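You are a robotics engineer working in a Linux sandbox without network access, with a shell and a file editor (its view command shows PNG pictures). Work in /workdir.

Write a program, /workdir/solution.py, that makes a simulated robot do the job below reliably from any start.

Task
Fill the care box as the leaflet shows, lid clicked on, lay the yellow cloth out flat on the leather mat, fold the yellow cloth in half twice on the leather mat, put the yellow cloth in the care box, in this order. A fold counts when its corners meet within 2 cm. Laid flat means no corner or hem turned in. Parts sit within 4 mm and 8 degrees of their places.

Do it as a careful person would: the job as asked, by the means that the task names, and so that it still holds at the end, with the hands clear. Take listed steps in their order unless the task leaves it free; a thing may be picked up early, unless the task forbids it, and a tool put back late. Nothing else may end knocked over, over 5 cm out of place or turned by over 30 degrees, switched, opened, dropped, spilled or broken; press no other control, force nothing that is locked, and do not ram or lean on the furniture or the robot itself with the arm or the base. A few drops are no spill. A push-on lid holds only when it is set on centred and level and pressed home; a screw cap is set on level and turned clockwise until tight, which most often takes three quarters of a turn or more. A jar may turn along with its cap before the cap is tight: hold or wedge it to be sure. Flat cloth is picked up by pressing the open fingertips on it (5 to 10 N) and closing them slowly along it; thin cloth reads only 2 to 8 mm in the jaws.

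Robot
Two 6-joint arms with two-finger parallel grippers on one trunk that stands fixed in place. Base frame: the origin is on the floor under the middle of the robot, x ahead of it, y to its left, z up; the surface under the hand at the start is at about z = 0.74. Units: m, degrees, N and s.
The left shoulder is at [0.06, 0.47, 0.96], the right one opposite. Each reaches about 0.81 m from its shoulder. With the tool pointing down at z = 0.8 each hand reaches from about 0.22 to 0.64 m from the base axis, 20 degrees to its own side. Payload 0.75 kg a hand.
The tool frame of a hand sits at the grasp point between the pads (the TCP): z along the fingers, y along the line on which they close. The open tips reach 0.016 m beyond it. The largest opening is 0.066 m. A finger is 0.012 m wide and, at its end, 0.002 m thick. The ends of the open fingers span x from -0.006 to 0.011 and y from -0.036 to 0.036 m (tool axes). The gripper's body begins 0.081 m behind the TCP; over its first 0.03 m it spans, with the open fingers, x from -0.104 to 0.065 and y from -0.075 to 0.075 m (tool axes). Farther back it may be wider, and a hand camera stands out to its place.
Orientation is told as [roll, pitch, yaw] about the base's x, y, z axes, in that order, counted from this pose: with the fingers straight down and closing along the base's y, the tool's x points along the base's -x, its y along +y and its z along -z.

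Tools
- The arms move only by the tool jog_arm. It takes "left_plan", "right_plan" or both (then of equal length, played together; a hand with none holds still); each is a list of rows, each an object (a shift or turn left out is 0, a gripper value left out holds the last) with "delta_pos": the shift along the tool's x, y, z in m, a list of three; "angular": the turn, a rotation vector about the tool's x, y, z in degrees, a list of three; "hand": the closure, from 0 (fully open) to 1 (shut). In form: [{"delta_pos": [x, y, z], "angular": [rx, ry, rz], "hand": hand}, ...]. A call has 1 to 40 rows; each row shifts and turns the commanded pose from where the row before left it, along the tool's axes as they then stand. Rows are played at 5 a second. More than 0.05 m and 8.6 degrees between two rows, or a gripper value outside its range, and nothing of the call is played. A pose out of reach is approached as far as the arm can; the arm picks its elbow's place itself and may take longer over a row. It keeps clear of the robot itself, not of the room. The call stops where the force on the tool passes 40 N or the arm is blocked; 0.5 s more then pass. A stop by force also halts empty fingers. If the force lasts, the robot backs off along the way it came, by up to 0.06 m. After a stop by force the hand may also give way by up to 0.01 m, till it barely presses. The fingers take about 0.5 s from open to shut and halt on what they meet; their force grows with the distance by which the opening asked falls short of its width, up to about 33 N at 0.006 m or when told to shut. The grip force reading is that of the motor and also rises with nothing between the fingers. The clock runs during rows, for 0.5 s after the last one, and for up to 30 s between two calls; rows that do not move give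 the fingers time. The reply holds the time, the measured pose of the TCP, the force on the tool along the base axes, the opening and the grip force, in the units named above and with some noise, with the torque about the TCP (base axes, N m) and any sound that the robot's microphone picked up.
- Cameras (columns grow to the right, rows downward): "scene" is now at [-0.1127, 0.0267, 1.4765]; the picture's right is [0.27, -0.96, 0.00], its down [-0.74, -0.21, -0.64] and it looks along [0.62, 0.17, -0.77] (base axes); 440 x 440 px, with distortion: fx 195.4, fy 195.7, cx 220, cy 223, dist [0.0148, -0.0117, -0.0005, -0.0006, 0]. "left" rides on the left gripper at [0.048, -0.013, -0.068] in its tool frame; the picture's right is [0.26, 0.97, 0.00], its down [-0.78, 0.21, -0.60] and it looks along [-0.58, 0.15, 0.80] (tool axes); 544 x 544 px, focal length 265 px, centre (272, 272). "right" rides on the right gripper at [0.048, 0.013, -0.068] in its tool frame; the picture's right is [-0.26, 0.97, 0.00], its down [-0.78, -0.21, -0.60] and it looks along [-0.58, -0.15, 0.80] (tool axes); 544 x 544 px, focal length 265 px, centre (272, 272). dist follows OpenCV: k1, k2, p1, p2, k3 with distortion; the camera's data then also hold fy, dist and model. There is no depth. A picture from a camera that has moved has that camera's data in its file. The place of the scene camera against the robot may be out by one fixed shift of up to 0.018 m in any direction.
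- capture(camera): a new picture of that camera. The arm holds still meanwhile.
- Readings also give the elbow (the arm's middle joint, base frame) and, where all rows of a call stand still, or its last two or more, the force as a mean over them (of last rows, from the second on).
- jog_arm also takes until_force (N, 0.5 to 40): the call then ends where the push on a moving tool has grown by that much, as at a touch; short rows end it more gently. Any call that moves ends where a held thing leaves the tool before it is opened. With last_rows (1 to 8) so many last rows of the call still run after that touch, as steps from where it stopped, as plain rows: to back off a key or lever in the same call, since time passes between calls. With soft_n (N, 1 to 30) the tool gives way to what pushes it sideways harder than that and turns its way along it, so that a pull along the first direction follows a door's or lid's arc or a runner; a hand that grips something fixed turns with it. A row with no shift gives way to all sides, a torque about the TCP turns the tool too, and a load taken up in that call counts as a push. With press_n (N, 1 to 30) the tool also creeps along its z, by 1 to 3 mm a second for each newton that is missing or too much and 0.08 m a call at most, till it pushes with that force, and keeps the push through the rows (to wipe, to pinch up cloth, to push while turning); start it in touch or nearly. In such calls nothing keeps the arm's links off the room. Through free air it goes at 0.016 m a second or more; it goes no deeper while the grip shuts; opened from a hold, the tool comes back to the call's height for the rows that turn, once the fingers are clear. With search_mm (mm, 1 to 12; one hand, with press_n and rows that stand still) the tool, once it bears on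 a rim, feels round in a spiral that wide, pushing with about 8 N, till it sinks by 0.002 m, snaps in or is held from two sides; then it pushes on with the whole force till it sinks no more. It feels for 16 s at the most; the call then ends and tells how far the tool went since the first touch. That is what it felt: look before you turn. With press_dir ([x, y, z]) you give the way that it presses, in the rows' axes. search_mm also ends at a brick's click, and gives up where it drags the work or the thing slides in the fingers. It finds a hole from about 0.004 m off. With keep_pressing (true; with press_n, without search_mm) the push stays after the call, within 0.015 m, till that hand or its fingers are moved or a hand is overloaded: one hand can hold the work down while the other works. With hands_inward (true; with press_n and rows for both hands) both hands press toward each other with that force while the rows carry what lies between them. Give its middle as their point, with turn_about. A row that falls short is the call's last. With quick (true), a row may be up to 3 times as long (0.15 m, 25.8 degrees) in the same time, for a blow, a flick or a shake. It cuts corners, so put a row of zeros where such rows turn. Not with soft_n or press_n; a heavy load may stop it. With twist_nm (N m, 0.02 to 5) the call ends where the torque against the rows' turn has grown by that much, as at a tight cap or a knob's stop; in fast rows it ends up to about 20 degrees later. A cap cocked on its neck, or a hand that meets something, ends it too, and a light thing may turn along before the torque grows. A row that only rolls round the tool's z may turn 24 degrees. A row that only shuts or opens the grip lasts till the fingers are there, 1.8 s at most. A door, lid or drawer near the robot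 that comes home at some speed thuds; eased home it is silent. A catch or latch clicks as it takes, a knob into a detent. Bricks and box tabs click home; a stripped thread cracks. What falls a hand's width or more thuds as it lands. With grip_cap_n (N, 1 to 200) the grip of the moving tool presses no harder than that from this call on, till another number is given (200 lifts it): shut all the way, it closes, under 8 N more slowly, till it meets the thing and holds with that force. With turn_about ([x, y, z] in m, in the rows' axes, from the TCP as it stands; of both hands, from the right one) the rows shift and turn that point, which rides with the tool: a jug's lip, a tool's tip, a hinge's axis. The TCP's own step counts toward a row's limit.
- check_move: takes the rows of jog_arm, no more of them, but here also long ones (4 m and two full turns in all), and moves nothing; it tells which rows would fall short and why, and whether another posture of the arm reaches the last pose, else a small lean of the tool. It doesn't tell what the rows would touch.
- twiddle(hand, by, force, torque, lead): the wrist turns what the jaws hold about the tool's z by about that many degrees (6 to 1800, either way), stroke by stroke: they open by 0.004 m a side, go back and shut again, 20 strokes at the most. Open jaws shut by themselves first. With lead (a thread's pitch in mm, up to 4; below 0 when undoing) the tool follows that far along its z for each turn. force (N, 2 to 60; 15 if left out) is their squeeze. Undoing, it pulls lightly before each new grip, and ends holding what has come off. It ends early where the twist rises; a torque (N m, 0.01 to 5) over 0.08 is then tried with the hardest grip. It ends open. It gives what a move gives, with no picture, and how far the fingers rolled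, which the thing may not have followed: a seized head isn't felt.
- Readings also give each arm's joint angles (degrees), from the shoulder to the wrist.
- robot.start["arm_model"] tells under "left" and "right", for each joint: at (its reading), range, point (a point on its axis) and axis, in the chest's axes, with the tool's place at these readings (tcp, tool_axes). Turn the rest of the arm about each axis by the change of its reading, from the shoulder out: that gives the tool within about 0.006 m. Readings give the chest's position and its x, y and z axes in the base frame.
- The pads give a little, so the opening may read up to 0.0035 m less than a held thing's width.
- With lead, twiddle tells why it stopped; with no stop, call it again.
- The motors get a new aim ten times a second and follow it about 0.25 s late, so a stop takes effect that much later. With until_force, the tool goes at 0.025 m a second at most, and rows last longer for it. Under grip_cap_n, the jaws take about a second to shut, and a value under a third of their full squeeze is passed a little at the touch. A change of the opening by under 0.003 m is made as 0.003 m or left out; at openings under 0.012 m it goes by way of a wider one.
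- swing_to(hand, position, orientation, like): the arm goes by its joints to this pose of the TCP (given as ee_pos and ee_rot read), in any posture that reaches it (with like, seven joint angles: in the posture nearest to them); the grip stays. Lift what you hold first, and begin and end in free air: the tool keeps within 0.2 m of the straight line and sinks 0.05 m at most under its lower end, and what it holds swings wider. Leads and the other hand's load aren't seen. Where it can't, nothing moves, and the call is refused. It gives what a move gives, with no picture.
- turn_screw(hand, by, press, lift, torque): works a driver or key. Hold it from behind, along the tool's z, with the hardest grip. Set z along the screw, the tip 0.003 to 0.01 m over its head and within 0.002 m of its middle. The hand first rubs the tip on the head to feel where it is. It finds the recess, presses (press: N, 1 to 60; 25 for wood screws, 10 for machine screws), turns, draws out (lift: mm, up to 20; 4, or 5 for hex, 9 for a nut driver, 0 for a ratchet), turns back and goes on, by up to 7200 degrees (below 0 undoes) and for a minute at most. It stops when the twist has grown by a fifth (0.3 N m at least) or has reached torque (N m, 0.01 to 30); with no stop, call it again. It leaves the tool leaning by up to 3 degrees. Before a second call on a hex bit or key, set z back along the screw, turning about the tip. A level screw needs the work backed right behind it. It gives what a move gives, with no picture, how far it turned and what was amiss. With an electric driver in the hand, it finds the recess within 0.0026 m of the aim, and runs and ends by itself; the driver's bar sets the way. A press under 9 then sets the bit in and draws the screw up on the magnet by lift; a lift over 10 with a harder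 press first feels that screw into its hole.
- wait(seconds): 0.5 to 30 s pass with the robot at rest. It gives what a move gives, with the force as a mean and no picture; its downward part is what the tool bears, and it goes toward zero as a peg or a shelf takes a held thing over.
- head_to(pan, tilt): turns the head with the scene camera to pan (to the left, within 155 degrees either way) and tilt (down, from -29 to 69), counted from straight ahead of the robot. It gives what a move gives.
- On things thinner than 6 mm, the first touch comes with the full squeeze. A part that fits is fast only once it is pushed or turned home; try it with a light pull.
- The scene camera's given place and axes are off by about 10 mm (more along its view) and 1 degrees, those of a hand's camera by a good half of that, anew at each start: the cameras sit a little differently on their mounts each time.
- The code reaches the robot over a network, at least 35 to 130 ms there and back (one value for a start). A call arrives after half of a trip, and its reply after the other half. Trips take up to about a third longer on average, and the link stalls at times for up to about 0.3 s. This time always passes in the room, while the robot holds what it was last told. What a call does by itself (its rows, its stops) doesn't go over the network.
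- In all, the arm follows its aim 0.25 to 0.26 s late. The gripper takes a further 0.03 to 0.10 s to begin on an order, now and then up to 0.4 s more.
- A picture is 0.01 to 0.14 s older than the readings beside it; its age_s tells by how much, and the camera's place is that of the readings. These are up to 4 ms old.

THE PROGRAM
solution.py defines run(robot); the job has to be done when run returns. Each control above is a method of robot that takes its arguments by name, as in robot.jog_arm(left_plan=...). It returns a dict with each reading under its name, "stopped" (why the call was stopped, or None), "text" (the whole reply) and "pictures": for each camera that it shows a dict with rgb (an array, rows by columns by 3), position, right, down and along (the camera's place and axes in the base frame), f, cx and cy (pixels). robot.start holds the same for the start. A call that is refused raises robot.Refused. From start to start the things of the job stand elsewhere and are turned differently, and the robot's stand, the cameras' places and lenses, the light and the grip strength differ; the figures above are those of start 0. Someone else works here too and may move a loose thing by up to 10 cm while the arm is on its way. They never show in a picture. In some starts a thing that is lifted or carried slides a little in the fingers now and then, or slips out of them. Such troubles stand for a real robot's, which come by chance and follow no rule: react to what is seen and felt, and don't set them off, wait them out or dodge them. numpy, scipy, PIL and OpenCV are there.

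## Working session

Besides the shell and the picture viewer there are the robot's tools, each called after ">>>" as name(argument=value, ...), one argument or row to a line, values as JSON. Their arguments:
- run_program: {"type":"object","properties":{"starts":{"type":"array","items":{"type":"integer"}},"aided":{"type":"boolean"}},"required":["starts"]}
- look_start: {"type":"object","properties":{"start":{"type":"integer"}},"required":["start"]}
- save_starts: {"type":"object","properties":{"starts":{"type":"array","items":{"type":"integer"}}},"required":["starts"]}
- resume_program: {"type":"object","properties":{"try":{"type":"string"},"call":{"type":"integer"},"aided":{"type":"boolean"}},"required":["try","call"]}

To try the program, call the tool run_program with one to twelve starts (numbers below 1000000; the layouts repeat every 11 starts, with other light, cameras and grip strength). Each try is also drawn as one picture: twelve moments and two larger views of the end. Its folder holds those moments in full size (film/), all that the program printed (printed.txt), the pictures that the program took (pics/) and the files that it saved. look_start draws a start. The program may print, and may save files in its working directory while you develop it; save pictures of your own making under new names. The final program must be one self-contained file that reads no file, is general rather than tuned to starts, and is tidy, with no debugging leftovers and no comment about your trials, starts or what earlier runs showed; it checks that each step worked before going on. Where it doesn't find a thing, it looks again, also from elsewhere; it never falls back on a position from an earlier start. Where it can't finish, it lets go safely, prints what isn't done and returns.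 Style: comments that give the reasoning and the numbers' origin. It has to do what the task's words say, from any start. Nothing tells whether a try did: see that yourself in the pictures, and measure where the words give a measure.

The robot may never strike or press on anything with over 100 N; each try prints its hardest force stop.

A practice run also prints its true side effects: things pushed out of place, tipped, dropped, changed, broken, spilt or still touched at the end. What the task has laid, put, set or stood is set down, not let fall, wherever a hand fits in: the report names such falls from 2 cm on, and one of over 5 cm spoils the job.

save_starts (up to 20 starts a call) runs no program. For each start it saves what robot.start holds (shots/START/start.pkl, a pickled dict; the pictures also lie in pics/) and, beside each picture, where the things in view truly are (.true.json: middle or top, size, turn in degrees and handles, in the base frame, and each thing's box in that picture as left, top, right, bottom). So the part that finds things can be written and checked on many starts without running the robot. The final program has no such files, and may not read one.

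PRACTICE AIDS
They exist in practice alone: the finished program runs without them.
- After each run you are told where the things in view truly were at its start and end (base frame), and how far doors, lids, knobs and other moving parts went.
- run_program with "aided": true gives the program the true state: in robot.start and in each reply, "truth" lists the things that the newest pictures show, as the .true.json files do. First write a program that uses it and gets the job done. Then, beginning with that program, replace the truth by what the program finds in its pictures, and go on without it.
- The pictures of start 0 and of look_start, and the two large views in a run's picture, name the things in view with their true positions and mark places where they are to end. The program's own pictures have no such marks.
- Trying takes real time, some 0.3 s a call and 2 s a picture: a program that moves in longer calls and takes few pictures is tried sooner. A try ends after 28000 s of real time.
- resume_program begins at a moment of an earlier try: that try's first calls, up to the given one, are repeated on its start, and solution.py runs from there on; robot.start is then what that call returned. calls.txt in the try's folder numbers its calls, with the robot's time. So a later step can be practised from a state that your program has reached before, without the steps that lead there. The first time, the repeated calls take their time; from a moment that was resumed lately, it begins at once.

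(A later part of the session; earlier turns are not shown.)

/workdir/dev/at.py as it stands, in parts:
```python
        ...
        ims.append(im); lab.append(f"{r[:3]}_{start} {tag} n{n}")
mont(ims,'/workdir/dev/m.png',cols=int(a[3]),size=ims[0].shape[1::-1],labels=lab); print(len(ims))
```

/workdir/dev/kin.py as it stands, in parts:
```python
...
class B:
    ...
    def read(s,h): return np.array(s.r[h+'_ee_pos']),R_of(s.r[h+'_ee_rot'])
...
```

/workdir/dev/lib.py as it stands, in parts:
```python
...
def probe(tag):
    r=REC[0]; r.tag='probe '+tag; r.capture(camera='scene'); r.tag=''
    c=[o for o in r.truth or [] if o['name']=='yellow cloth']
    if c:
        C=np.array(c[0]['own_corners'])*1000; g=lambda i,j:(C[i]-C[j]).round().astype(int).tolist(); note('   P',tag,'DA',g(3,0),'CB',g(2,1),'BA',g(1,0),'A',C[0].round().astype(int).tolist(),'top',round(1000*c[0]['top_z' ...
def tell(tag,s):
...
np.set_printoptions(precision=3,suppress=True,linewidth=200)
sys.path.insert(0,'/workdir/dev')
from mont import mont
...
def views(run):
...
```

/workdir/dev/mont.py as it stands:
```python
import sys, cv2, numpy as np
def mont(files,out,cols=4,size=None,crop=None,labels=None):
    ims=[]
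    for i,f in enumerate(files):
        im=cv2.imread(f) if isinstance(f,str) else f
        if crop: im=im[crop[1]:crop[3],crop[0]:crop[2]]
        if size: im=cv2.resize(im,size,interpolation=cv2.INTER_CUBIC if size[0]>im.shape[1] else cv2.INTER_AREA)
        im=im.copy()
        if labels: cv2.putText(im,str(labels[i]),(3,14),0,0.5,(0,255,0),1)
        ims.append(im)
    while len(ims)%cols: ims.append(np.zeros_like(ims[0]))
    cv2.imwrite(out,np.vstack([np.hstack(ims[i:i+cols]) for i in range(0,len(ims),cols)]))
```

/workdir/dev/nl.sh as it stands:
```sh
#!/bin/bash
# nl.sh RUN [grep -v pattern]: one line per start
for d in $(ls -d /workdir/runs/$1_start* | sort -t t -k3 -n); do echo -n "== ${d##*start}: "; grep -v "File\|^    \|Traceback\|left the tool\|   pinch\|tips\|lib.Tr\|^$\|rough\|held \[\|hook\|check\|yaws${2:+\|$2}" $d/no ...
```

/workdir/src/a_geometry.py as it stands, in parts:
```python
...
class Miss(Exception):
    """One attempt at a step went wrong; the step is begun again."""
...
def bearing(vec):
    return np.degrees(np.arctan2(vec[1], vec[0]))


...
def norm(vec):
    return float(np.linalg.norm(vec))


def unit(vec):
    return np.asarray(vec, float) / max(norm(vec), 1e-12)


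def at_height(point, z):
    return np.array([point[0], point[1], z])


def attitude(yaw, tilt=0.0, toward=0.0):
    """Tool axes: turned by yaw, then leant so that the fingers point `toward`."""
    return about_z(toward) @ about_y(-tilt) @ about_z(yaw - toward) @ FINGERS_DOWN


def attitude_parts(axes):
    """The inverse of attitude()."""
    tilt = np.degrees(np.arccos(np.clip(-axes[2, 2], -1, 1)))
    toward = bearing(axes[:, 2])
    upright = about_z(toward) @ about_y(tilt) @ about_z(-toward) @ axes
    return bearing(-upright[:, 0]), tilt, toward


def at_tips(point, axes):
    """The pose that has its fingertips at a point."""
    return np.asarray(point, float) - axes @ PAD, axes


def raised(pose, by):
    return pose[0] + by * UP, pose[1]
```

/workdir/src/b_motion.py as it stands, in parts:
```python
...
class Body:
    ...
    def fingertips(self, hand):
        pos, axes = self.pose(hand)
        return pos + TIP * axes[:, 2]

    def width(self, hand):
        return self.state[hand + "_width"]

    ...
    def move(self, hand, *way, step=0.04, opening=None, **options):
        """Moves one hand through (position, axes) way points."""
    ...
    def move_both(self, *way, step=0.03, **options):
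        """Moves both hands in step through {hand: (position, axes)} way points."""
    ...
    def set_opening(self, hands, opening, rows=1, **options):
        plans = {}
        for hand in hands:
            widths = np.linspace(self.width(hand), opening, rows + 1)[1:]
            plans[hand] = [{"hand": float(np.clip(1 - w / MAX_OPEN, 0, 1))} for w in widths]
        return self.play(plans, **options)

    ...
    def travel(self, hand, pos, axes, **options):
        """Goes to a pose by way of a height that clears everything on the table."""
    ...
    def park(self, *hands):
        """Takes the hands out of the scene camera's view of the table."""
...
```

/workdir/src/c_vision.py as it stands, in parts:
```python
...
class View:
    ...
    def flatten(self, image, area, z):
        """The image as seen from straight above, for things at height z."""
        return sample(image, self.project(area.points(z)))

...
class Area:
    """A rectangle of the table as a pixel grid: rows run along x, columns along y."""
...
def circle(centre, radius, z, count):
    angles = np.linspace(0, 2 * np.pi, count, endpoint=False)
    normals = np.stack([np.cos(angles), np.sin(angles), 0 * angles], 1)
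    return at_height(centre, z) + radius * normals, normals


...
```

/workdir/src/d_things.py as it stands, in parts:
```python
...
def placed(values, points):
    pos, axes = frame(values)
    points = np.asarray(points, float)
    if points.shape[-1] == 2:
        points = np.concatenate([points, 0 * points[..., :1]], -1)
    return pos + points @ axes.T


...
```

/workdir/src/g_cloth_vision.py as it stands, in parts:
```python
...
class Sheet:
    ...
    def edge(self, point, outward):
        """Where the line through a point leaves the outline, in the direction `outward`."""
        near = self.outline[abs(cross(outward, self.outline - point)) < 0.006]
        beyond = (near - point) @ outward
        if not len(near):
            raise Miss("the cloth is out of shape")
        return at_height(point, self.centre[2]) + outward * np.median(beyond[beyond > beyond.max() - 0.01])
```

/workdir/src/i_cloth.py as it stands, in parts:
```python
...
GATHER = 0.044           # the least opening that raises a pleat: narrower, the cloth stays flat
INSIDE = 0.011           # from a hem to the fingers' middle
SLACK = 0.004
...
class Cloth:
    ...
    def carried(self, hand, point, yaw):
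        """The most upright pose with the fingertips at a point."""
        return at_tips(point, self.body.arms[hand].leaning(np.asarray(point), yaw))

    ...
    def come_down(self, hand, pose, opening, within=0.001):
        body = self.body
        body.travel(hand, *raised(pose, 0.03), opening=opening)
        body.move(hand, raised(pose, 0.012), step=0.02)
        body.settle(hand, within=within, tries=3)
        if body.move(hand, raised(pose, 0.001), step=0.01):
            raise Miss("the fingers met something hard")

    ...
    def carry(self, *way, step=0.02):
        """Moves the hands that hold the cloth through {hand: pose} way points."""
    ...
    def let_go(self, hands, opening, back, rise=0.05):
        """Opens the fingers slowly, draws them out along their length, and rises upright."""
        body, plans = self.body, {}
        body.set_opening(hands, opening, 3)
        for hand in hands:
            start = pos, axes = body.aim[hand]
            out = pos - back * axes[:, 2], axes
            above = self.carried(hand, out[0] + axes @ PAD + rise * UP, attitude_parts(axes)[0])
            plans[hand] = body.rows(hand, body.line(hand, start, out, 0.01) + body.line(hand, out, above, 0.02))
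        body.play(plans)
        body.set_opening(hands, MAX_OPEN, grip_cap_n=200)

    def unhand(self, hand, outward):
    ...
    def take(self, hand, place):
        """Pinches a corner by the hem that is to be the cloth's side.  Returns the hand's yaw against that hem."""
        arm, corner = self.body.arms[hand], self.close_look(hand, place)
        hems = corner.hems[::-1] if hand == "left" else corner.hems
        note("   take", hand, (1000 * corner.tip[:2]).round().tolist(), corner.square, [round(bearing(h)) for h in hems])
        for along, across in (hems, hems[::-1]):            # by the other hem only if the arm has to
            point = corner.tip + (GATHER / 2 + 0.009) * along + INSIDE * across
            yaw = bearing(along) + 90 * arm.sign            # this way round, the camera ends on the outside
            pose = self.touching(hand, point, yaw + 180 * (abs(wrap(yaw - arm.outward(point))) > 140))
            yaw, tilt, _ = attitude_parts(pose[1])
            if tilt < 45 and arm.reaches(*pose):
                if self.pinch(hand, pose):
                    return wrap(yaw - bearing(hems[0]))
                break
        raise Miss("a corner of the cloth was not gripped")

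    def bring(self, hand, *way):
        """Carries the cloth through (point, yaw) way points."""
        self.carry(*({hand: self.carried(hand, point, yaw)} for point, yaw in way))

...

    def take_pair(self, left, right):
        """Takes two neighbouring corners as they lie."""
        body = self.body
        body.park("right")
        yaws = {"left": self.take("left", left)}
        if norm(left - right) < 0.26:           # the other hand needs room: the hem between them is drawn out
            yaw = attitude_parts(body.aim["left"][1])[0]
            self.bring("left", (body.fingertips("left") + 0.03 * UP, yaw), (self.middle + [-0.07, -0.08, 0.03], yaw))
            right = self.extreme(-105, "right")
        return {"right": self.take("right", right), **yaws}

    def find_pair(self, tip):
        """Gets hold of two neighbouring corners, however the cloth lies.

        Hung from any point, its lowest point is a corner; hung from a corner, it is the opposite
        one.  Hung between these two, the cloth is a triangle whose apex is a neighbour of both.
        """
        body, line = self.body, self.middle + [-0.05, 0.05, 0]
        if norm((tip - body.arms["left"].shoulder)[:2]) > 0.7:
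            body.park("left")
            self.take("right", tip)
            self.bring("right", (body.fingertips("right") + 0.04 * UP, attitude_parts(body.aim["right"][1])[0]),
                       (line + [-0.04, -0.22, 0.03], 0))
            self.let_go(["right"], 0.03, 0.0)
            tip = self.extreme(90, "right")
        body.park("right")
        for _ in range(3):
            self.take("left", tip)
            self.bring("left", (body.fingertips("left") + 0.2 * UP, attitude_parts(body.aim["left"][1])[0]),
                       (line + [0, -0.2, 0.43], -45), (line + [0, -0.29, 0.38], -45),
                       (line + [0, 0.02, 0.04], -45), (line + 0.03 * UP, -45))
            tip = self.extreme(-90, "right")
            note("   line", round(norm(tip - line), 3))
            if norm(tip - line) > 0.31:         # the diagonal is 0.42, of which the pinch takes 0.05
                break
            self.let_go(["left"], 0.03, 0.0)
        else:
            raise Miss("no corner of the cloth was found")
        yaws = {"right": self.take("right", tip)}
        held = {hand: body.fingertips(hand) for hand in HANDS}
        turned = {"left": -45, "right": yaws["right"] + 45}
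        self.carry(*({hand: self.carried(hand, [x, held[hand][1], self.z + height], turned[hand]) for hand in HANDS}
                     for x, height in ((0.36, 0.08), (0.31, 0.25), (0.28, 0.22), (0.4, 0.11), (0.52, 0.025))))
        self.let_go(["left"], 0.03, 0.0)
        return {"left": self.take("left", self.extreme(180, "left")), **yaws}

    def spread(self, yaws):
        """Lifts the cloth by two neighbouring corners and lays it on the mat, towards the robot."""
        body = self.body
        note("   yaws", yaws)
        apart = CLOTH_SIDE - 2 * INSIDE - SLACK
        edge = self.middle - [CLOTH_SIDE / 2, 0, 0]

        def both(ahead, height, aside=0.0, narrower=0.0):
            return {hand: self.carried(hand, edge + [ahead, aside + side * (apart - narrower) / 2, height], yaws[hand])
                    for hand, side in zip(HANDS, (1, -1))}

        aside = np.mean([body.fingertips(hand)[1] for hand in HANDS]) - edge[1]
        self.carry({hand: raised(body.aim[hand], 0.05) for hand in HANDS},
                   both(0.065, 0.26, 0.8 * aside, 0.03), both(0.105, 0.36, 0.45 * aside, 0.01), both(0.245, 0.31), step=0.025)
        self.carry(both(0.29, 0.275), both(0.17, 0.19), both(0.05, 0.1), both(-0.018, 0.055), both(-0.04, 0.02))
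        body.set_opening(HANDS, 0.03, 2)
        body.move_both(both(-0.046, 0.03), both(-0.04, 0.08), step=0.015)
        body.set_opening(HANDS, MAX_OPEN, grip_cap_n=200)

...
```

```bash
cd /workdir; cat > dev/sc.py <<'E'
"""scene pictures flattened: sc.py RUN_start n0 n1 [cols] [cam]"""
import sys; sys.path.insert(0,'/workdir/dev')
from lib import *
a=sys.argv; ims=[];lab=[]
for r in a[1].split(','):
  d,V=views(r); start=int(r.split('start')[1]); dy=0.05*(start%11==8)
  for i,p in enumerate(d['pics']):
    if int(a[2])<=p['n']<=int(a[3]) and (p['cam']=='scene' if len(a)<6 else a[5] in p['tag']) and 'probe' not in p['tag']:
        v=V(i); A=Area((0.2,-0.3+dy),(0.62,0.4+dy),0.0021); im=np.clip(v.flatten(v.rgb,A,0.745),0,255).astype(np.uint8)[::-1,::-1,::-1].copy()
        t=[o for o in p['truth'] or [] if o['name']=='yellow cloth']
        if t:
            for k,c in enumerate(t[0]['own_corners']):
                q=np.array(A.shape)-1-(placed(d['cal']['mat'],np.array(c)-[0.455,0.195+dy,0.742])[:2]-A.low)/A.cell
                cv2.circle(im,(int(q[1]),int(q[0])),2,(255,0,0),-1); cv2.putText(im,'ABCD'[k],(int(q[1])+3,int(q[0])-3),0,0.4,(255,0,0),1)
        ims.append(im); lab.append(f"{start} n{p['n']}")
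mont(ims,'/workdir/dev/m.png',cols=int(a[4]) if len(a)>4 else 4,size=ims[0].shape[1::-1],labels=lab); print(len(ims))
E
python3 dev/sc.py 107_start0,107_start3 40 200 4
```

```text
14
```

View /workdir/dev/m.png

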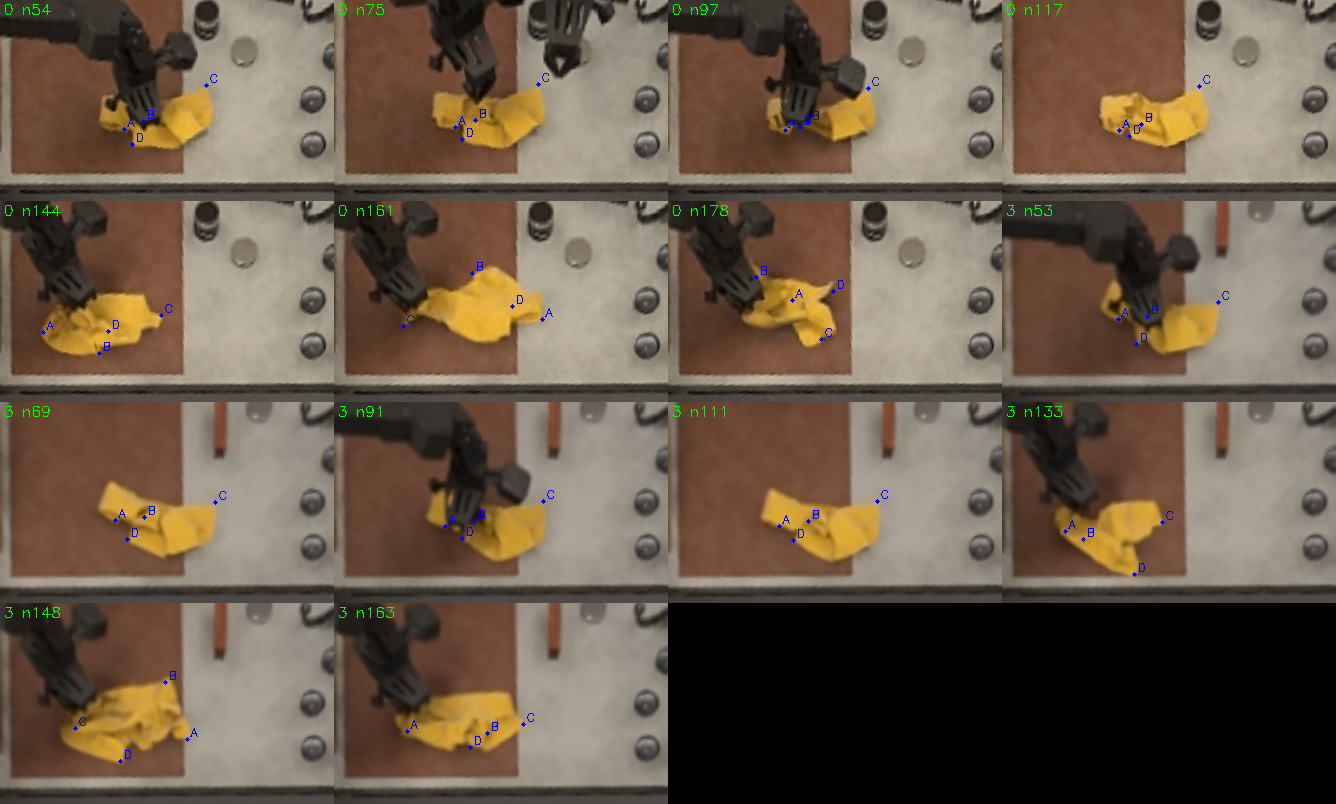

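```bash
cd /workdir; python3 - <<'E'
s=open('src/i_cloth.py').read()
a=s.index('    def take_pair('); b=s.index('    def find_pair(')
s=s[:a]+'''    def take_pair(self, left, right):
        """Takes two neighbouring corners as they lie."""
        body = self.body
        body.park("left")
        yaws = {"right": self.take("right", right)}
        if norm(left - right) < 0.26:           # it leans out of the other hand's way
            axes = attitude(attitude_parts(body.aim["right"][1])[0], 40, bearing(left - right))
            self.carry({"right": at_tips(body.fingertips("right") + 0.02 * UP, axes)})
        return {"left": self.take("left", left), **yaws}

'''+s[b:]
s=s.replace('''            self.bring("left", (body.fingertips("left") + 0.2 * UP, attitude_parts(body.aim["left"][1])[0]),
                       (line + [0, -0.2, 0.43], -45), (line + [0, -0.29, 0.38], -45),
                       (line + [0, 0.02, 0.04], -45), (line + 0.03 * UP, -45))
''','''            # It comes down on an arc about its lower end, and so stays as taut as it hung.
            arc = [line + [0, 0.42 * np.sin(t) - 0.41, 0.35 * np.cos(t) + 0.03] for t in np.linspace(0, np.pi / 2, 7)]
            self.bring("left", (body.fingertips("left") + 0.2 * UP, attitude_parts(body.aim["left"][1])[0]),
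                       *((point, -45) for point in [line + [0, -0.32, 0.44], *arc, line + 0.03 * UP]))
''').replace("line = self.body, self.middle + [-0.05, 0.05, 0]","line = self.body, self.middle + [-0.05, 0.15, 0]").replace("(line + [-0.04, -0.22, 0.03], 0))","(line + [-0.04, -0.32, 0.03], 0))")
s=s.replace('''        self.carry(*({hand: self.carried(hand, [x, held[hand][1], self.z + height], turned[hand]) for hand in HANDS}
                     for x, height in ((0.36, 0.08), (0.31, 0.25), (0.28, 0.22), (0.4, 0.11), (0.52, 0.025))))''',
'''        self.carry(*({hand: self.carried(hand, [x, held[hand][1] - aside, self.z + height], turned[hand]) for hand in HANDS}
                     for x, aside, height in ((0.36, 0, 0.08), (0.3, 0.07, 0.26), (0.28, 0.07, 0.21), (0.42, 0.07, 0.14),
                                              (0.5, 0.07, 0.06), (0.52, 0.07, 0.025))))''')
s=s.replace("aside = np.mean([body.fingertips(hand)[1] for hand in HANDS]) - edge[1]","aside = min(np.mean([body.fingertips(hand)[1] for hand in HANDS]) - edge[1], 0)")
s=s.replace('''        body.travel(hand, *raised(pose, 0.03), opening=opening)
        body.move(hand, raised(pose, 0.012), step=0.02)
''','''        if body.travel(hand, *raised(pose, 0.03), opening=opening) or body.move(hand, raised(pose, 0.012), step=0.02):
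            raise Miss("the hand's way was blocked")
''')
s=s.replace("point = corner.tip + (GATHER / 2 + 0.009) * along + INSIDE * across","point = corner.tip + (GATHER / 2 + 0.007) * along + (INSIDE + 0.002) * across")
s=s.replace("apart = CLOTH_SIDE - 2 * INSIDE - SLACK","apart = CLOTH_SIDE - 2 * (INSIDE + 0.002) - SLACK")
open('src/i_cloth.py','w').write(s)
s=open('src/b_motion.py').read()
s=s.replace('''        for hand in hands:
            self.set_opening([hand], min(self.width(hand) + 0.014, MAX_OPEN))
            if self.aim''','''        for hand in hands:
            self.set_opening([hand], min(self.width(hand) + 0.014, MAX_OPEN))
        apart = at_height(self.aim["left"][0] - self.aim["right"][0], 0)
        if norm(apart) < 0.25:                  # side by side, they would block each other's way up
            self.move_both({hand: (self.aim[hand][0] - 0.06 * self.arms[hand].sign * unit(apart) + 0.02 * UP, self.aim[hand][1])
                            for hand in HANDS})
        for hand in hands:
            if self.aim''')
open('src/b_motion.py','w').write(s)
E
sed -i 's/\\|yaws\${2/\\|yaws\\|leant${2/; s/s\/; trying again\/\/;/s\/; trying again\/\/; s\/SHORT.*\/SHORT\/;/' dev/nl.sh; cat dev/nl.sh | tail -1 | cut -c1-100
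```

```text
for d in $(ls -d /workdir/runs/$1_start* | sort -t t -k3 -n); do echo -n "== ${d##*start}: "; grep -
```

>>> run_program(
  starts=[0,1,2,3,5,8],
  aided=true,
)

```text
start 0: the program ran to its end; ended at 218 s after 153 calls; force stops 0; side effects: none; picture: runs/108_start0/film.png
truly, at the start (base frame, m): care box middle [0.435, 0.39, 0.753], turned -28.0 degrees; polish tin middle [0.567, -0.036, 0.759], turned -91.0 degrees; polish brush middle [0.638, -0.175, 0.757], turned 77.0 degrees; polish tin lid middle [0.513, -0.116, 0.745], turned -83.0 degrees; yellow cloth middle [0.389, -0.132, 0.758], its own corners [[0.358, -0.022, 0.741], [0.364, -0.124, 0.741], [0.49, -0.228, 0.741], [0.319, -0.151, 0.741]], 24% lying open; leather mat top [0.455, 0.195, 0.742], turned -90.0 degrees; care box top [0.418, 0.357, 0.747], turned -28.0 degrees; long candle arm middle [0.31, -0.595, 0.769], turned -90.0 degrees; candlestick foot middle [0.49, -0.595, 0.819], turned -90.0 degrees; drip pan middle [0.41, -0.355, 0.745], turned -90.0 degrees; drip pan middle [0.315, -0.355, 0.745], turned -90.0 degrees
truly, at the end (base frame, m): care box middle [0.453, 0.505, 0.751], turned -90.0 degrees; polish tin middle [0.567, -0.036, 0.759], turned -91.0 degrees; polish brush middle [0.638, -0.175, 0.757], turned 77.0 degrees; polish tin lid middle [0.513, -0.116, 0.745], turned -83.0 degrees; yellow cloth middle [0.352, 0.074, 0.761], its own corners [[0.305, 0.088, 0.766], [0.292, 0.168, 0.743], [0.341, 0.033, 0.744], [0.371, -0.072, 0.744]], 19% lying open; leather mat top [0.455, 0.195, 0.742], turned -90.0 degrees; care box top [0.416, 0.505, 0.745], turned -90.0 degrees; drip pan middle [0.41, -0.26, 0.745], turned -90.0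 degrees; drip pan middle [0.315, -0.26, 0.745], turned -90.0 degrees; drip pan middle [0.5, -0.307, 0.745], turned -90.0 degrees; drip pan middle [0.41, -0.355, 0.745], turned -90.0 degrees; drip pan middle [0.315, -0.355, 0.745], turned -90.0 degrees; short candle arm middle [0.585, -0.32, 0.767], turned -90.0 degrees; care kit leaflet middle [0.791, 0.219, 0.873], turned -81.0 degrees
Trouble('the cloth does not lie flat')

start 1: the program ran to its end; ended at 438 s after 262 calls; force stops 0; side effects: none; picture: runs/108_start1/film.png
truly, at the start (base frame, m): care box middle [0.425, 0.459, 0.752], turned 81.0 degrees; polish tin middle [0.517, -0.023, 0.759], turned -69.0 degrees; polish brush middle [0.651, -0.134, 0.757], turned 77.0 degrees; polish tin lid middle [0.557, -0.11, 0.745], turned 173.0 degrees; yellow cloth middle [0.389, -0.132, 0.758], its own corners [[0.358, -0.022, 0.741], [0.364, -0.124, 0.741], [0.49, -0.229, 0.741], [0.319, -0.151, 0.741]], 24% lying open; leather mat top [0.455, 0.195, 0.742], turned -90.0 degrees; care box top [0.461, 0.453, 0.746], turned 81.0 degrees; drip pan middle [0.315, -0.26, 0.745], turned -90.0 degrees; drip pan middle [0.41, -0.26, 0.745], turned -90.0 degrees; drip pan middle [0.315, -0.355, 0.745], turned -90.0 degrees; drip pan middle [0.5, -0.307, 0.745], turned -90.0 degrees; drip pan middle [0.41, -0.355, 0.745], turned -90.0 degrees; short candle arm middle [0.585, -0.32, 0.767], turned -90.0 degrees
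truly, at the end (base frame, m): care box middle [0.459, 0.501, 0.751], turned -92.0 degrees; polish tin middle [0.517, -0.023, 0.759], turned -69.0 degrees; polish brush middle [0.651, -0.134, 0.757], turned 77.0 degrees; polish tin lid middle [0.557, -0.11, 0.745], turned 173.0 degrees; yellow cloth middle [0.42, 0.333, 0.761], its own corners [[0.377, 0.273, 0.743], [0.354, 0.297, 0.743], [0.414, 0.228, 0.758], [0.464, 0.315, 0.743]], 20% lying open; leather mat top [0.455, 0.195, 0.742], turned -90.0 degrees; care box top [0.422, 0.502, 0.745], turned -92.0 degrees; drip pan middle [0.315, -0.355, 0.745], turned -90.0 degrees; drip pan middle [0.41, -0.355, 0.745], turned -90.0 degrees; long candle arm middle [0.31, -0.595, 0.769], turned -90.0 degrees; drip pan middle [0.315, -0.26, 0.745], turned -90.0 degrees; drip pan middle [0.41, -0.26, 0.745], turned -90.0 degrees; drip pan middle [0.5, -0.307, 0.745], turned -90.0 degrees; candlestick foot middle [0.49, -0.595, 0.819], turned -90.0 degrees; short candle arm middle [0.585, -0.32, 0.767], turned -90.0 degrees; flat offcut middle [0.265, 0.752, 0.888], turned -173.0 degrees
Trouble('the cloth does not lie flat')

start 2: the program ran to its end; ended at 538 s after 294 calls; force stops 0; side effects: light pan was pushed out of place; light pan was dropped, not set down; picture: runs/108_start2/film.png
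truly, at the start (base frame, m): care box middle [0.457, 0.382, 0.753], turned 84.0 degrees; polish tin middle [0.476, -0.088, 0.759], turned -104.0 degrees; polish brush middle [0.615, -0.075, 0.757], turned -3.0 degrees; polish tin lid middle [0.607, -0.167, 0.745], turned 68.0 degrees; yellow cloth middle [0.389, -0.132, 0.758], its own corners [[0.358, -0.022, 0.741], [0.364, -0.124, 0.741], [0.49, -0.229, 0.741], [0.319, -0.151, 0.741]], 24% lying open; leather mat top [0.455, 0.195, 0.742], turned -90.0 degrees; care box top [0.494, 0.378, 0.747], turned 84.0 degrees; drip pan middle [0.315, -0.26, 0.745], turned -90.0 degrees; drip pan middle [0.41, -0.26, 0.745], turned -90.0 degrees; drip pan middle [0.5, -0.307, 0.745], turned -90.0 degrees; drip pan middle [0.315, -0.355, 0.745], turned -90.0 degrees; drip pan middle [0.41, -0.355, 0.745], turned -90.0 degrees; short candle arm middle [0.585, -0.32, 0.767], turned -90.0 degrees
truly, at the end (base frame, m): care box middle [0.44, 0.502, 0.751], turned -90.0 degrees; polish tin middle [0.478, -0.087, 0.759], turned -104.0 degrees; polish brush middle [0.615, -0.075, 0.757], turned -3.0 degrees; polish tin lid middle [0.607, -0.167, 0.745], turned 68.0 degrees; yellow cloth middle [0.392, 0.286, 0.758], its own corners [[0.35, 0.203, 0.75], [0.341, 0.394, 0.754], [0.375, 0.328, 0.746], [0.418, 0.168, 0.743]], 24% lying open; leather mat top [0.455, 0.195, 0.742], turned -90.0 degrees; care box top [0.403, 0.502, 0.745], turned -90.0 degrees; drip pan middle [0.315, -0.355, 0.745], turned -90.0 degrees; long candle arm middle [0.31, -0.595, 0.769], turned -90.0 degrees; drip pan middle [0.41, -0.355, 0.745], turned -90.0 degrees; drip pan middle [0.315, -0.26, 0.745], turned -90.0 degrees; candlestick foot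 middle [0.49, -0.595, 0.819], turned -90.0 degrees; drip pan middle [0.5, -0.307, 0.745], turned -90.0 degrees; flat offcut middle [0.265, 0.752, 0.888], turned -173.0 degrees; short candle arm middle [0.585, -0.32, 0.767], turned -90.0 degrees
Trouble('the cloth does not lie flat')

start 3: the program ran to its end; ended at 456 s after 269 calls; force stops 0; side effects: none; picture: runs/108_start3/film.png
truly, at the start (base frame, m): care box middle [0.387, 0.442, 0.752], turned -178.0 degrees; polish tin middle [0.661, 0.179, 0.76], turned -9.0 degrees; polish brush middle [0.559, -0.066, 0.757], turned -2.0 degrees; polish tin lid middle [0.614, -0.151, 0.745], turned 100.0 degrees; yellow cloth middle [0.389, -0.132, 0.758], its own corners [[0.358, -0.022, 0.741], [0.364, -0.124, 0.741], [0.49, -0.228, 0.741], [0.319, -0.151, 0.741]], 24% lying open; leather mat top [0.455, 0.195, 0.742], turned -90.0 degrees; care box top [0.385, 0.479, 0.746], turned -178.0 degrees; drip pan middle [0.315, -0.26, 0.745], turned -90.0 degrees; drip pan middle [0.41, -0.26, 0.745], turned -90.0 degrees; drip pan middle [0.5, -0.307, 0.745], turned -90.0 degrees; drip pan middle [0.315, -0.355, 0.745], turned -90.0 degrees; drip pan middle [0.41, -0.355, 0.745], turned -90.0 degrees; care kit leaflet middle [0.812, 0.159, 0.873], turned -87.0 degrees; short candle arm middle [0.585, -0.32, 0.767], turned -90.0 degrees
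truly, at the end (base frame, m): care box middle [0.457, 0.5, 0.751], turned -90.0 degrees; polish tin middle [0.661, 0.179, 0.76], turned -9.0 degrees; polish brush middle [0.559, -0.066, 0.757], turned -2.0 degrees; polish tin lid middle [0.614, -0.151, 0.745], turned 100.0 degrees; yellow cloth middle [0.397, 0.243, 0.756], its own corners [[0.35, 0.271, 0.743], [0.469, 0.14, 0.758], [0.307, 0.288, 0.747], [0.371, 0.342, 0.745]], 30% lying open; leather mat top [0.455, 0.195, 0.742], turned -90.0 degrees; care box top [0.42, 0.5, 0.745], turned -90.0 degrees; drip pan middle [0.315, -0.355, 0.745], turned -90.0 degrees; drip pan middle [0.41, -0.355, 0.745], turned -90.0 degrees; long candle arm middle [0.31, -0.595, 0.769], turned -90.0 degrees; drip pan middle [0.315, -0.26, 0.745], turned -90.0 degrees; drip pan middle [0.41, -0.26, 0.745], turned -90.0 degrees; drip pan middle [0.5, -0.307, 0.745], turned -90.0 degrees; candlestick foot middle [0.49, -0.595, 0.819], turned -90.0 degrees; short candle arm middle [0.585, -0.32, 0.767], turned -90.0 degrees; flat offcut middle [0.265, 0.752, 0.888], turned -173.0 degrees
Trouble('the cloth does not lie flat')

start 5: the program ran to its end; ended at 382 s after 224 calls; force stops 0; side effects: none; picture: runs/108_start5/film.png
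truly, at the start (base frame, m): care box middle [0.471, 0.415, 0.753], turned -11.0 degrees; polish tin middle [0.521, -0.056, 0.759], turned 172.0 degrees; polish brush middle [0.608, -0.087, 0.757], turned 102.0 degrees; polish tin lid middle [0.522, -0.142, 0.745], turned 95.0 degrees; yellow cloth middle [0.389, -0.132, 0.758], its own corners [[0.358, -0.022, 0.741], [0.364, -0.124, 0.741], [0.49, -0.228, 0.741], [0.319, -0.151, 0.741]], 24% lying open; leather mat top [0.455, 0.195, 0.742], turned -90.0 degrees; care box top [0.464, 0.378, 0.747], turned -11.0 degrees; drip pan middle [0.315, -0.26, 0.745], turned -90.0 degrees; drip pan middle [0.41, -0.26, 0.745], turned -90.0 degrees; drip pan middle [0.315, -0.355, 0.745], turned -90.0 degrees; drip pan middle [0.5, -0.307, 0.745], turned -90.0 degrees; drip pan middle [0.41, -0.355, 0.745], turned -90.0 degrees; short candle arm middle [0.585, -0.32, 0.767], turned -90.0 degrees
truly, at the end (base frame, m): care box middle [0.448, 0.503, 0.751], turned -91.0 degrees; polish tin middle [0.521, -0.056, 0.759], turned 172.0 degrees; polish brush middle [0.608, -0.087, 0.757], turned 102.0 degrees; polish tin lid middle [0.522, -0.142, 0.745], turned 95.0 degrees; yellow cloth middle [0.391, 0.331, 0.758], its own corners [[0.295, 0.298, 0.748], [0.412, 0.26, 0.745], [0.37, 0.302, 0.744], [0.402, 0.333, 0.744]], 19% lying open; leather mat top [0.455, 0.195, 0.742], turned -90.0 degrees; care box top [0.411, 0.503, 0.745], turned -91.0 degrees; drip pan middle [0.315, -0.355, 0.745], turned -90.0 degrees; long candle arm middle [0.31, -0.595, 0.769], turned -90.0 degrees; drip pan middle [0.41, -0.355, 0.745], turned -90.0 degrees; drip pan middle [0.315, -0.26, 0.745], turned -90.0 degrees; drip pan middle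 [0.418, -0.25, 0.745], turned -70.0 degrees; drip pan middle [0.5, -0.307, 0.745], turned -90.0 degrees; candlestick foot middle [0.49, -0.595, 0.819], turned -90.0 degrees; short candle arm middle [0.585, -0.32, 0.767], turned -90.0 degrees; flat offcut middle [0.265, 0.752, 0.888], turned -173.0 degrees
Trouble('the cloth does not lie flat')

start 8: the program ran to its end; ended at 671 s after 368 calls; force stops 0; side effects: none; picture: runs/108_start8/film.png
truly, at the start (base frame, m): care box middle [0.537, 0.444, 0.753], turned -9.0 degrees; polish tin middle [0.483, -0.009, 0.759], turned 81.0 degrees; polish brush middle [0.625, 0.081, 0.759], turned 124.0 degrees; polish tin lid middle [0.615, -0.061, 0.745], turned -85.0 degrees; yellow cloth middle [0.389, -0.082, 0.758], its own corners [[0.358, 0.028, 0.741], [0.364, -0.074, 0.741], [0.49, -0.179, 0.741], [0.319, -0.101, 0.741]], 24% lying open; leather mat top [0.455, 0.245, 0.742], turned -90.0 degrees; care box top [0.531, 0.408, 0.747], turned -9.0 degrees; drip pan middle [0.315, -0.21, 0.745], turned -90.0 degrees; drip pan middle [0.41, -0.21, 0.745], turned -90.0 degrees; care kit leaflet middle [0.805, 0.309, 0.873], turned -87.0 degrees; drip pan middle [0.315, -0.305, 0.745], turned -90.0 degrees; drip pan middle [0.41, -0.305, 0.745], turned -90.0 degrees
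truly, at the end (base frame, m): care box middle [0.457, 0.552, 0.751], turned -91.0 degrees; polish tin middle [0.483, -0.009, 0.759], turned 81.0 degrees; polish brush middle [0.625, 0.081, 0.759], turned 124.0 degrees; polish tin lid middle [0.615, -0.061, 0.745], turned -85.0 degrees; yellow cloth middle [0.379, 0.291, 0.754], its own corners [[0.446, 0.342, 0.754], [0.446, 0.243, 0.744], [0.398, 0.121, 0.764], [0.361, 0.374, 0.743]], 30% lying open; leather mat top [0.455, 0.245, 0.742], turned -90.0 degrees; care box top [0.42, 0.553, 0.745], turned -91.0 degrees; long candle arm middle [0.31, -0.545, 0.769], turned -90.0 degrees; drip pan middle [0.315, -0.305, 0.745], turned -90.0 degrees; drip pan middle [0.41, -0.305, 0.745], turned -90.0 degrees; candlestick foot middle [0.49, -0.545, 0.819], turned -90.0 degrees; drip pan middle [0.315, -0.21, 0.745], turned -90.0 degrees; drip pan middle [0.41, -0.21, 0.745], turned -90.0 degrees; drip pan middle [0.5, -0.257, 0.745], turned -90.0 degrees; care kit leaflet middle [0.805, 0.309, 0.873], turned -87.0 degrees; flat offcut middle [0.265, 0.802, 0.888], turned -173.0 degrees
Trouble('the cloth does not lie flat')
```

```bash
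cd /workdir; dev/nl.sh 108 "P shut"
```

```text
== 0: r[487,-226]T w2|l[326,-167]T w|57 a corner of the cloth was not gripped|r[460,-168]T w22|101 a corner of the cloth was lost from sight|r[272,-135]T w2|l[348,55]F w22|146 SHORT|146 the cloth slipped|
== 1: r[494,-222]T w2|l[332,-165]T w18
   82 flat 0.960 [284,286,293,283] [416,394] [98,109,96,103] [426,191] -1 TRUE 0.97 z750 [284,284,290,291,395,417] w2 w36
   110 once 0.490 [134,297,146,297] [331,326] [96,110,95,93] [412,194] -6 TRUE 0.51 z756 [10,12]|110 {'a': 0.045,'short': 0.012} w22|123 P down DA [-7,-11,-2] CB [-5,7,1] BA [-11,-51,25] A [507,352,745] top 783|134 P end DA [-6,-11,-2] CB [-9,-8,1] BA [-6,-20,12] A [506,352,745] top 773
   134 twice 0.257 [145,154,144,146] [206,210] [107,116,94,94] [438,275] 6 TRUE 0.27 z773 [9,12,13,19,21,32]|l[503,359]T w18|161 line 0.124|173 a corner of the cloth was lost from sight|196 a corner of the cloth was lost from sight|l[427,219]T w2|222 line 0.172|l[337,173]T w24|239 line 0.126|l[392,209]T w22|255 line 0.112|258 no corner of the cloth was found|
== 2: r[435,-270]T w51|l[329,-179]T w19|61 HEARD 61 thud
   86 flat 0.956 [283,289,292,279] [413,395] [100,110,101,109] [438,182] -1 TRUE 0.96 z749 [279,284,292,293,397,415] w21 w21
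   113 once 0.496 [129,303,144,291] [329,325] [99,120,98,101] [422,184] 5 TRUE 0.51 z756 [15,20]|113 {'a': 0.06,'short': 0.016} w22|126 P down DA [-2,-20,0] CB [-18,5,-1] BA [-12,-66,35] A [476,343,743] top 778|137 P end DA [-2,-20,0] CB [-16,-23,4] BA [13,-3,0] A [476,343,743] top 772
   137 twice 0.265 [151,152,156,132] [203,214] [116,95,109,99] [424,260] 2 TRUE 0.28 z772 [6,13,20,23,26,28]|l[498,338]T w22|162 line 0.155|l[348,186]F w21|185 line 0.238|l[326,100]T w29|201 line 0.16|204 no corner of the cloth was found|l[494,243]T w14|233 line 0.168|l[399,156]T w22|248 line 0.173|l[388,162]T w26|264 line 0.167|267 no corner of the cloth was found|291 a corner of the cloth was lost from sight|
== 3: r[491,-223]T w23|l[330,-169]T w19
   87 flat 0.971 [283,290,294,289] [416,402] [100,108,95,98] [422,191] -2 TRUE 0.97 z749 [284,289,290,294,402,417] w23 w23
   113 once 0.496 [140,300,147,295] [334,327] [91,103,93,95] [408,192] -6 TRUE 0.5 z756 [6,8]|113 {'a': 0.045,'short': 0.012} w27|125 P down DA [-3,-7,-4] CB [-2,-16,3] BA [-9,-31,31] A [495,343,747] top 781|136 P end DA [-3,-7,-4] CB [-1,-27,13] BA [3,-14,6] A [495,343,747] top 766
   136 twice 0.257 [145,157,145,146] [205,214] [97,106,99,95] [425,268] 3 TRUE 0.27 z766 [8,9,14,27,34,41]|l[493,348]T w23|164 line 0.15|176 a corner of the cloth was lost from sight|l[406,221]T w|200 a corner of the cloth was not gripped|l[306,194]T w68|228 line 0.172|l[344,167]T w23|245 line 0.291|l[370,42]T w23|262 line 0.222|265 no corner of the cloth was found|
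== 5: r[437,-263]T w47|60 a corner of the cloth was lost from sight|l[362,-66]F w54|98 line 0.125|l[399,213]F w29|122 line 0.084|l[378,254]T w4|139 line 0.091|142 no corner of the cloth was found|l[362,248]T w47|171 line 0.129|l[433,210]F w58|193 line 0.133|l[425,207]F w29|217 line 0.084|220 no corner of the cloth was found|
== 8: r[492,-171]T w2|l[328,-110]T w2
   91 flat 0.963 [280,286,292,284] [413,395] [101,111,96,107] [427,240] 0 TRUE 0.96 z750 [280,285,289,292,396,414] w2 w26
   119 once 0.491 [126,300,148,289] [323,326] [119,95,95,98] [415,246] -5 TRUE 0.5 z770 [8,38]|119 {'a': 0.06,'short': 0.016} w29|132 P down DA [-5,-7,-4] CB [32,-7,-7] BA [-29,-15,30] A [501,380,747] top 777|143 P end DA [-5,-7,-3] CB [27,-11,-1] BA [-25,-6,0] A [501,380,747] top 769
   143 twice 0.255 [151,149,145,145] [204,212] [100,93,101,98] [422,317] -4 TRUE 0.27 z769 [9,12,17,20,26,29]|l[499,388]T w17|174 line 0.261|l[375,131]T w2|191 line 0.295|l[391,89]T w32|211 line 0.194|214 no corner of the cloth was found|l[491,210]T w46|243 line 0.165|l[424,222]F w7|267 line 0.107|l[358,285]F w75|291 line 0.261|294 no corner of the cloth was found|l[441,130]T w23|323 line 0.156|l[413,238]F w32|344 line 0.104|l[311,316]T w9|361 line 0.262|364 no corner of the cloth was found|
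```

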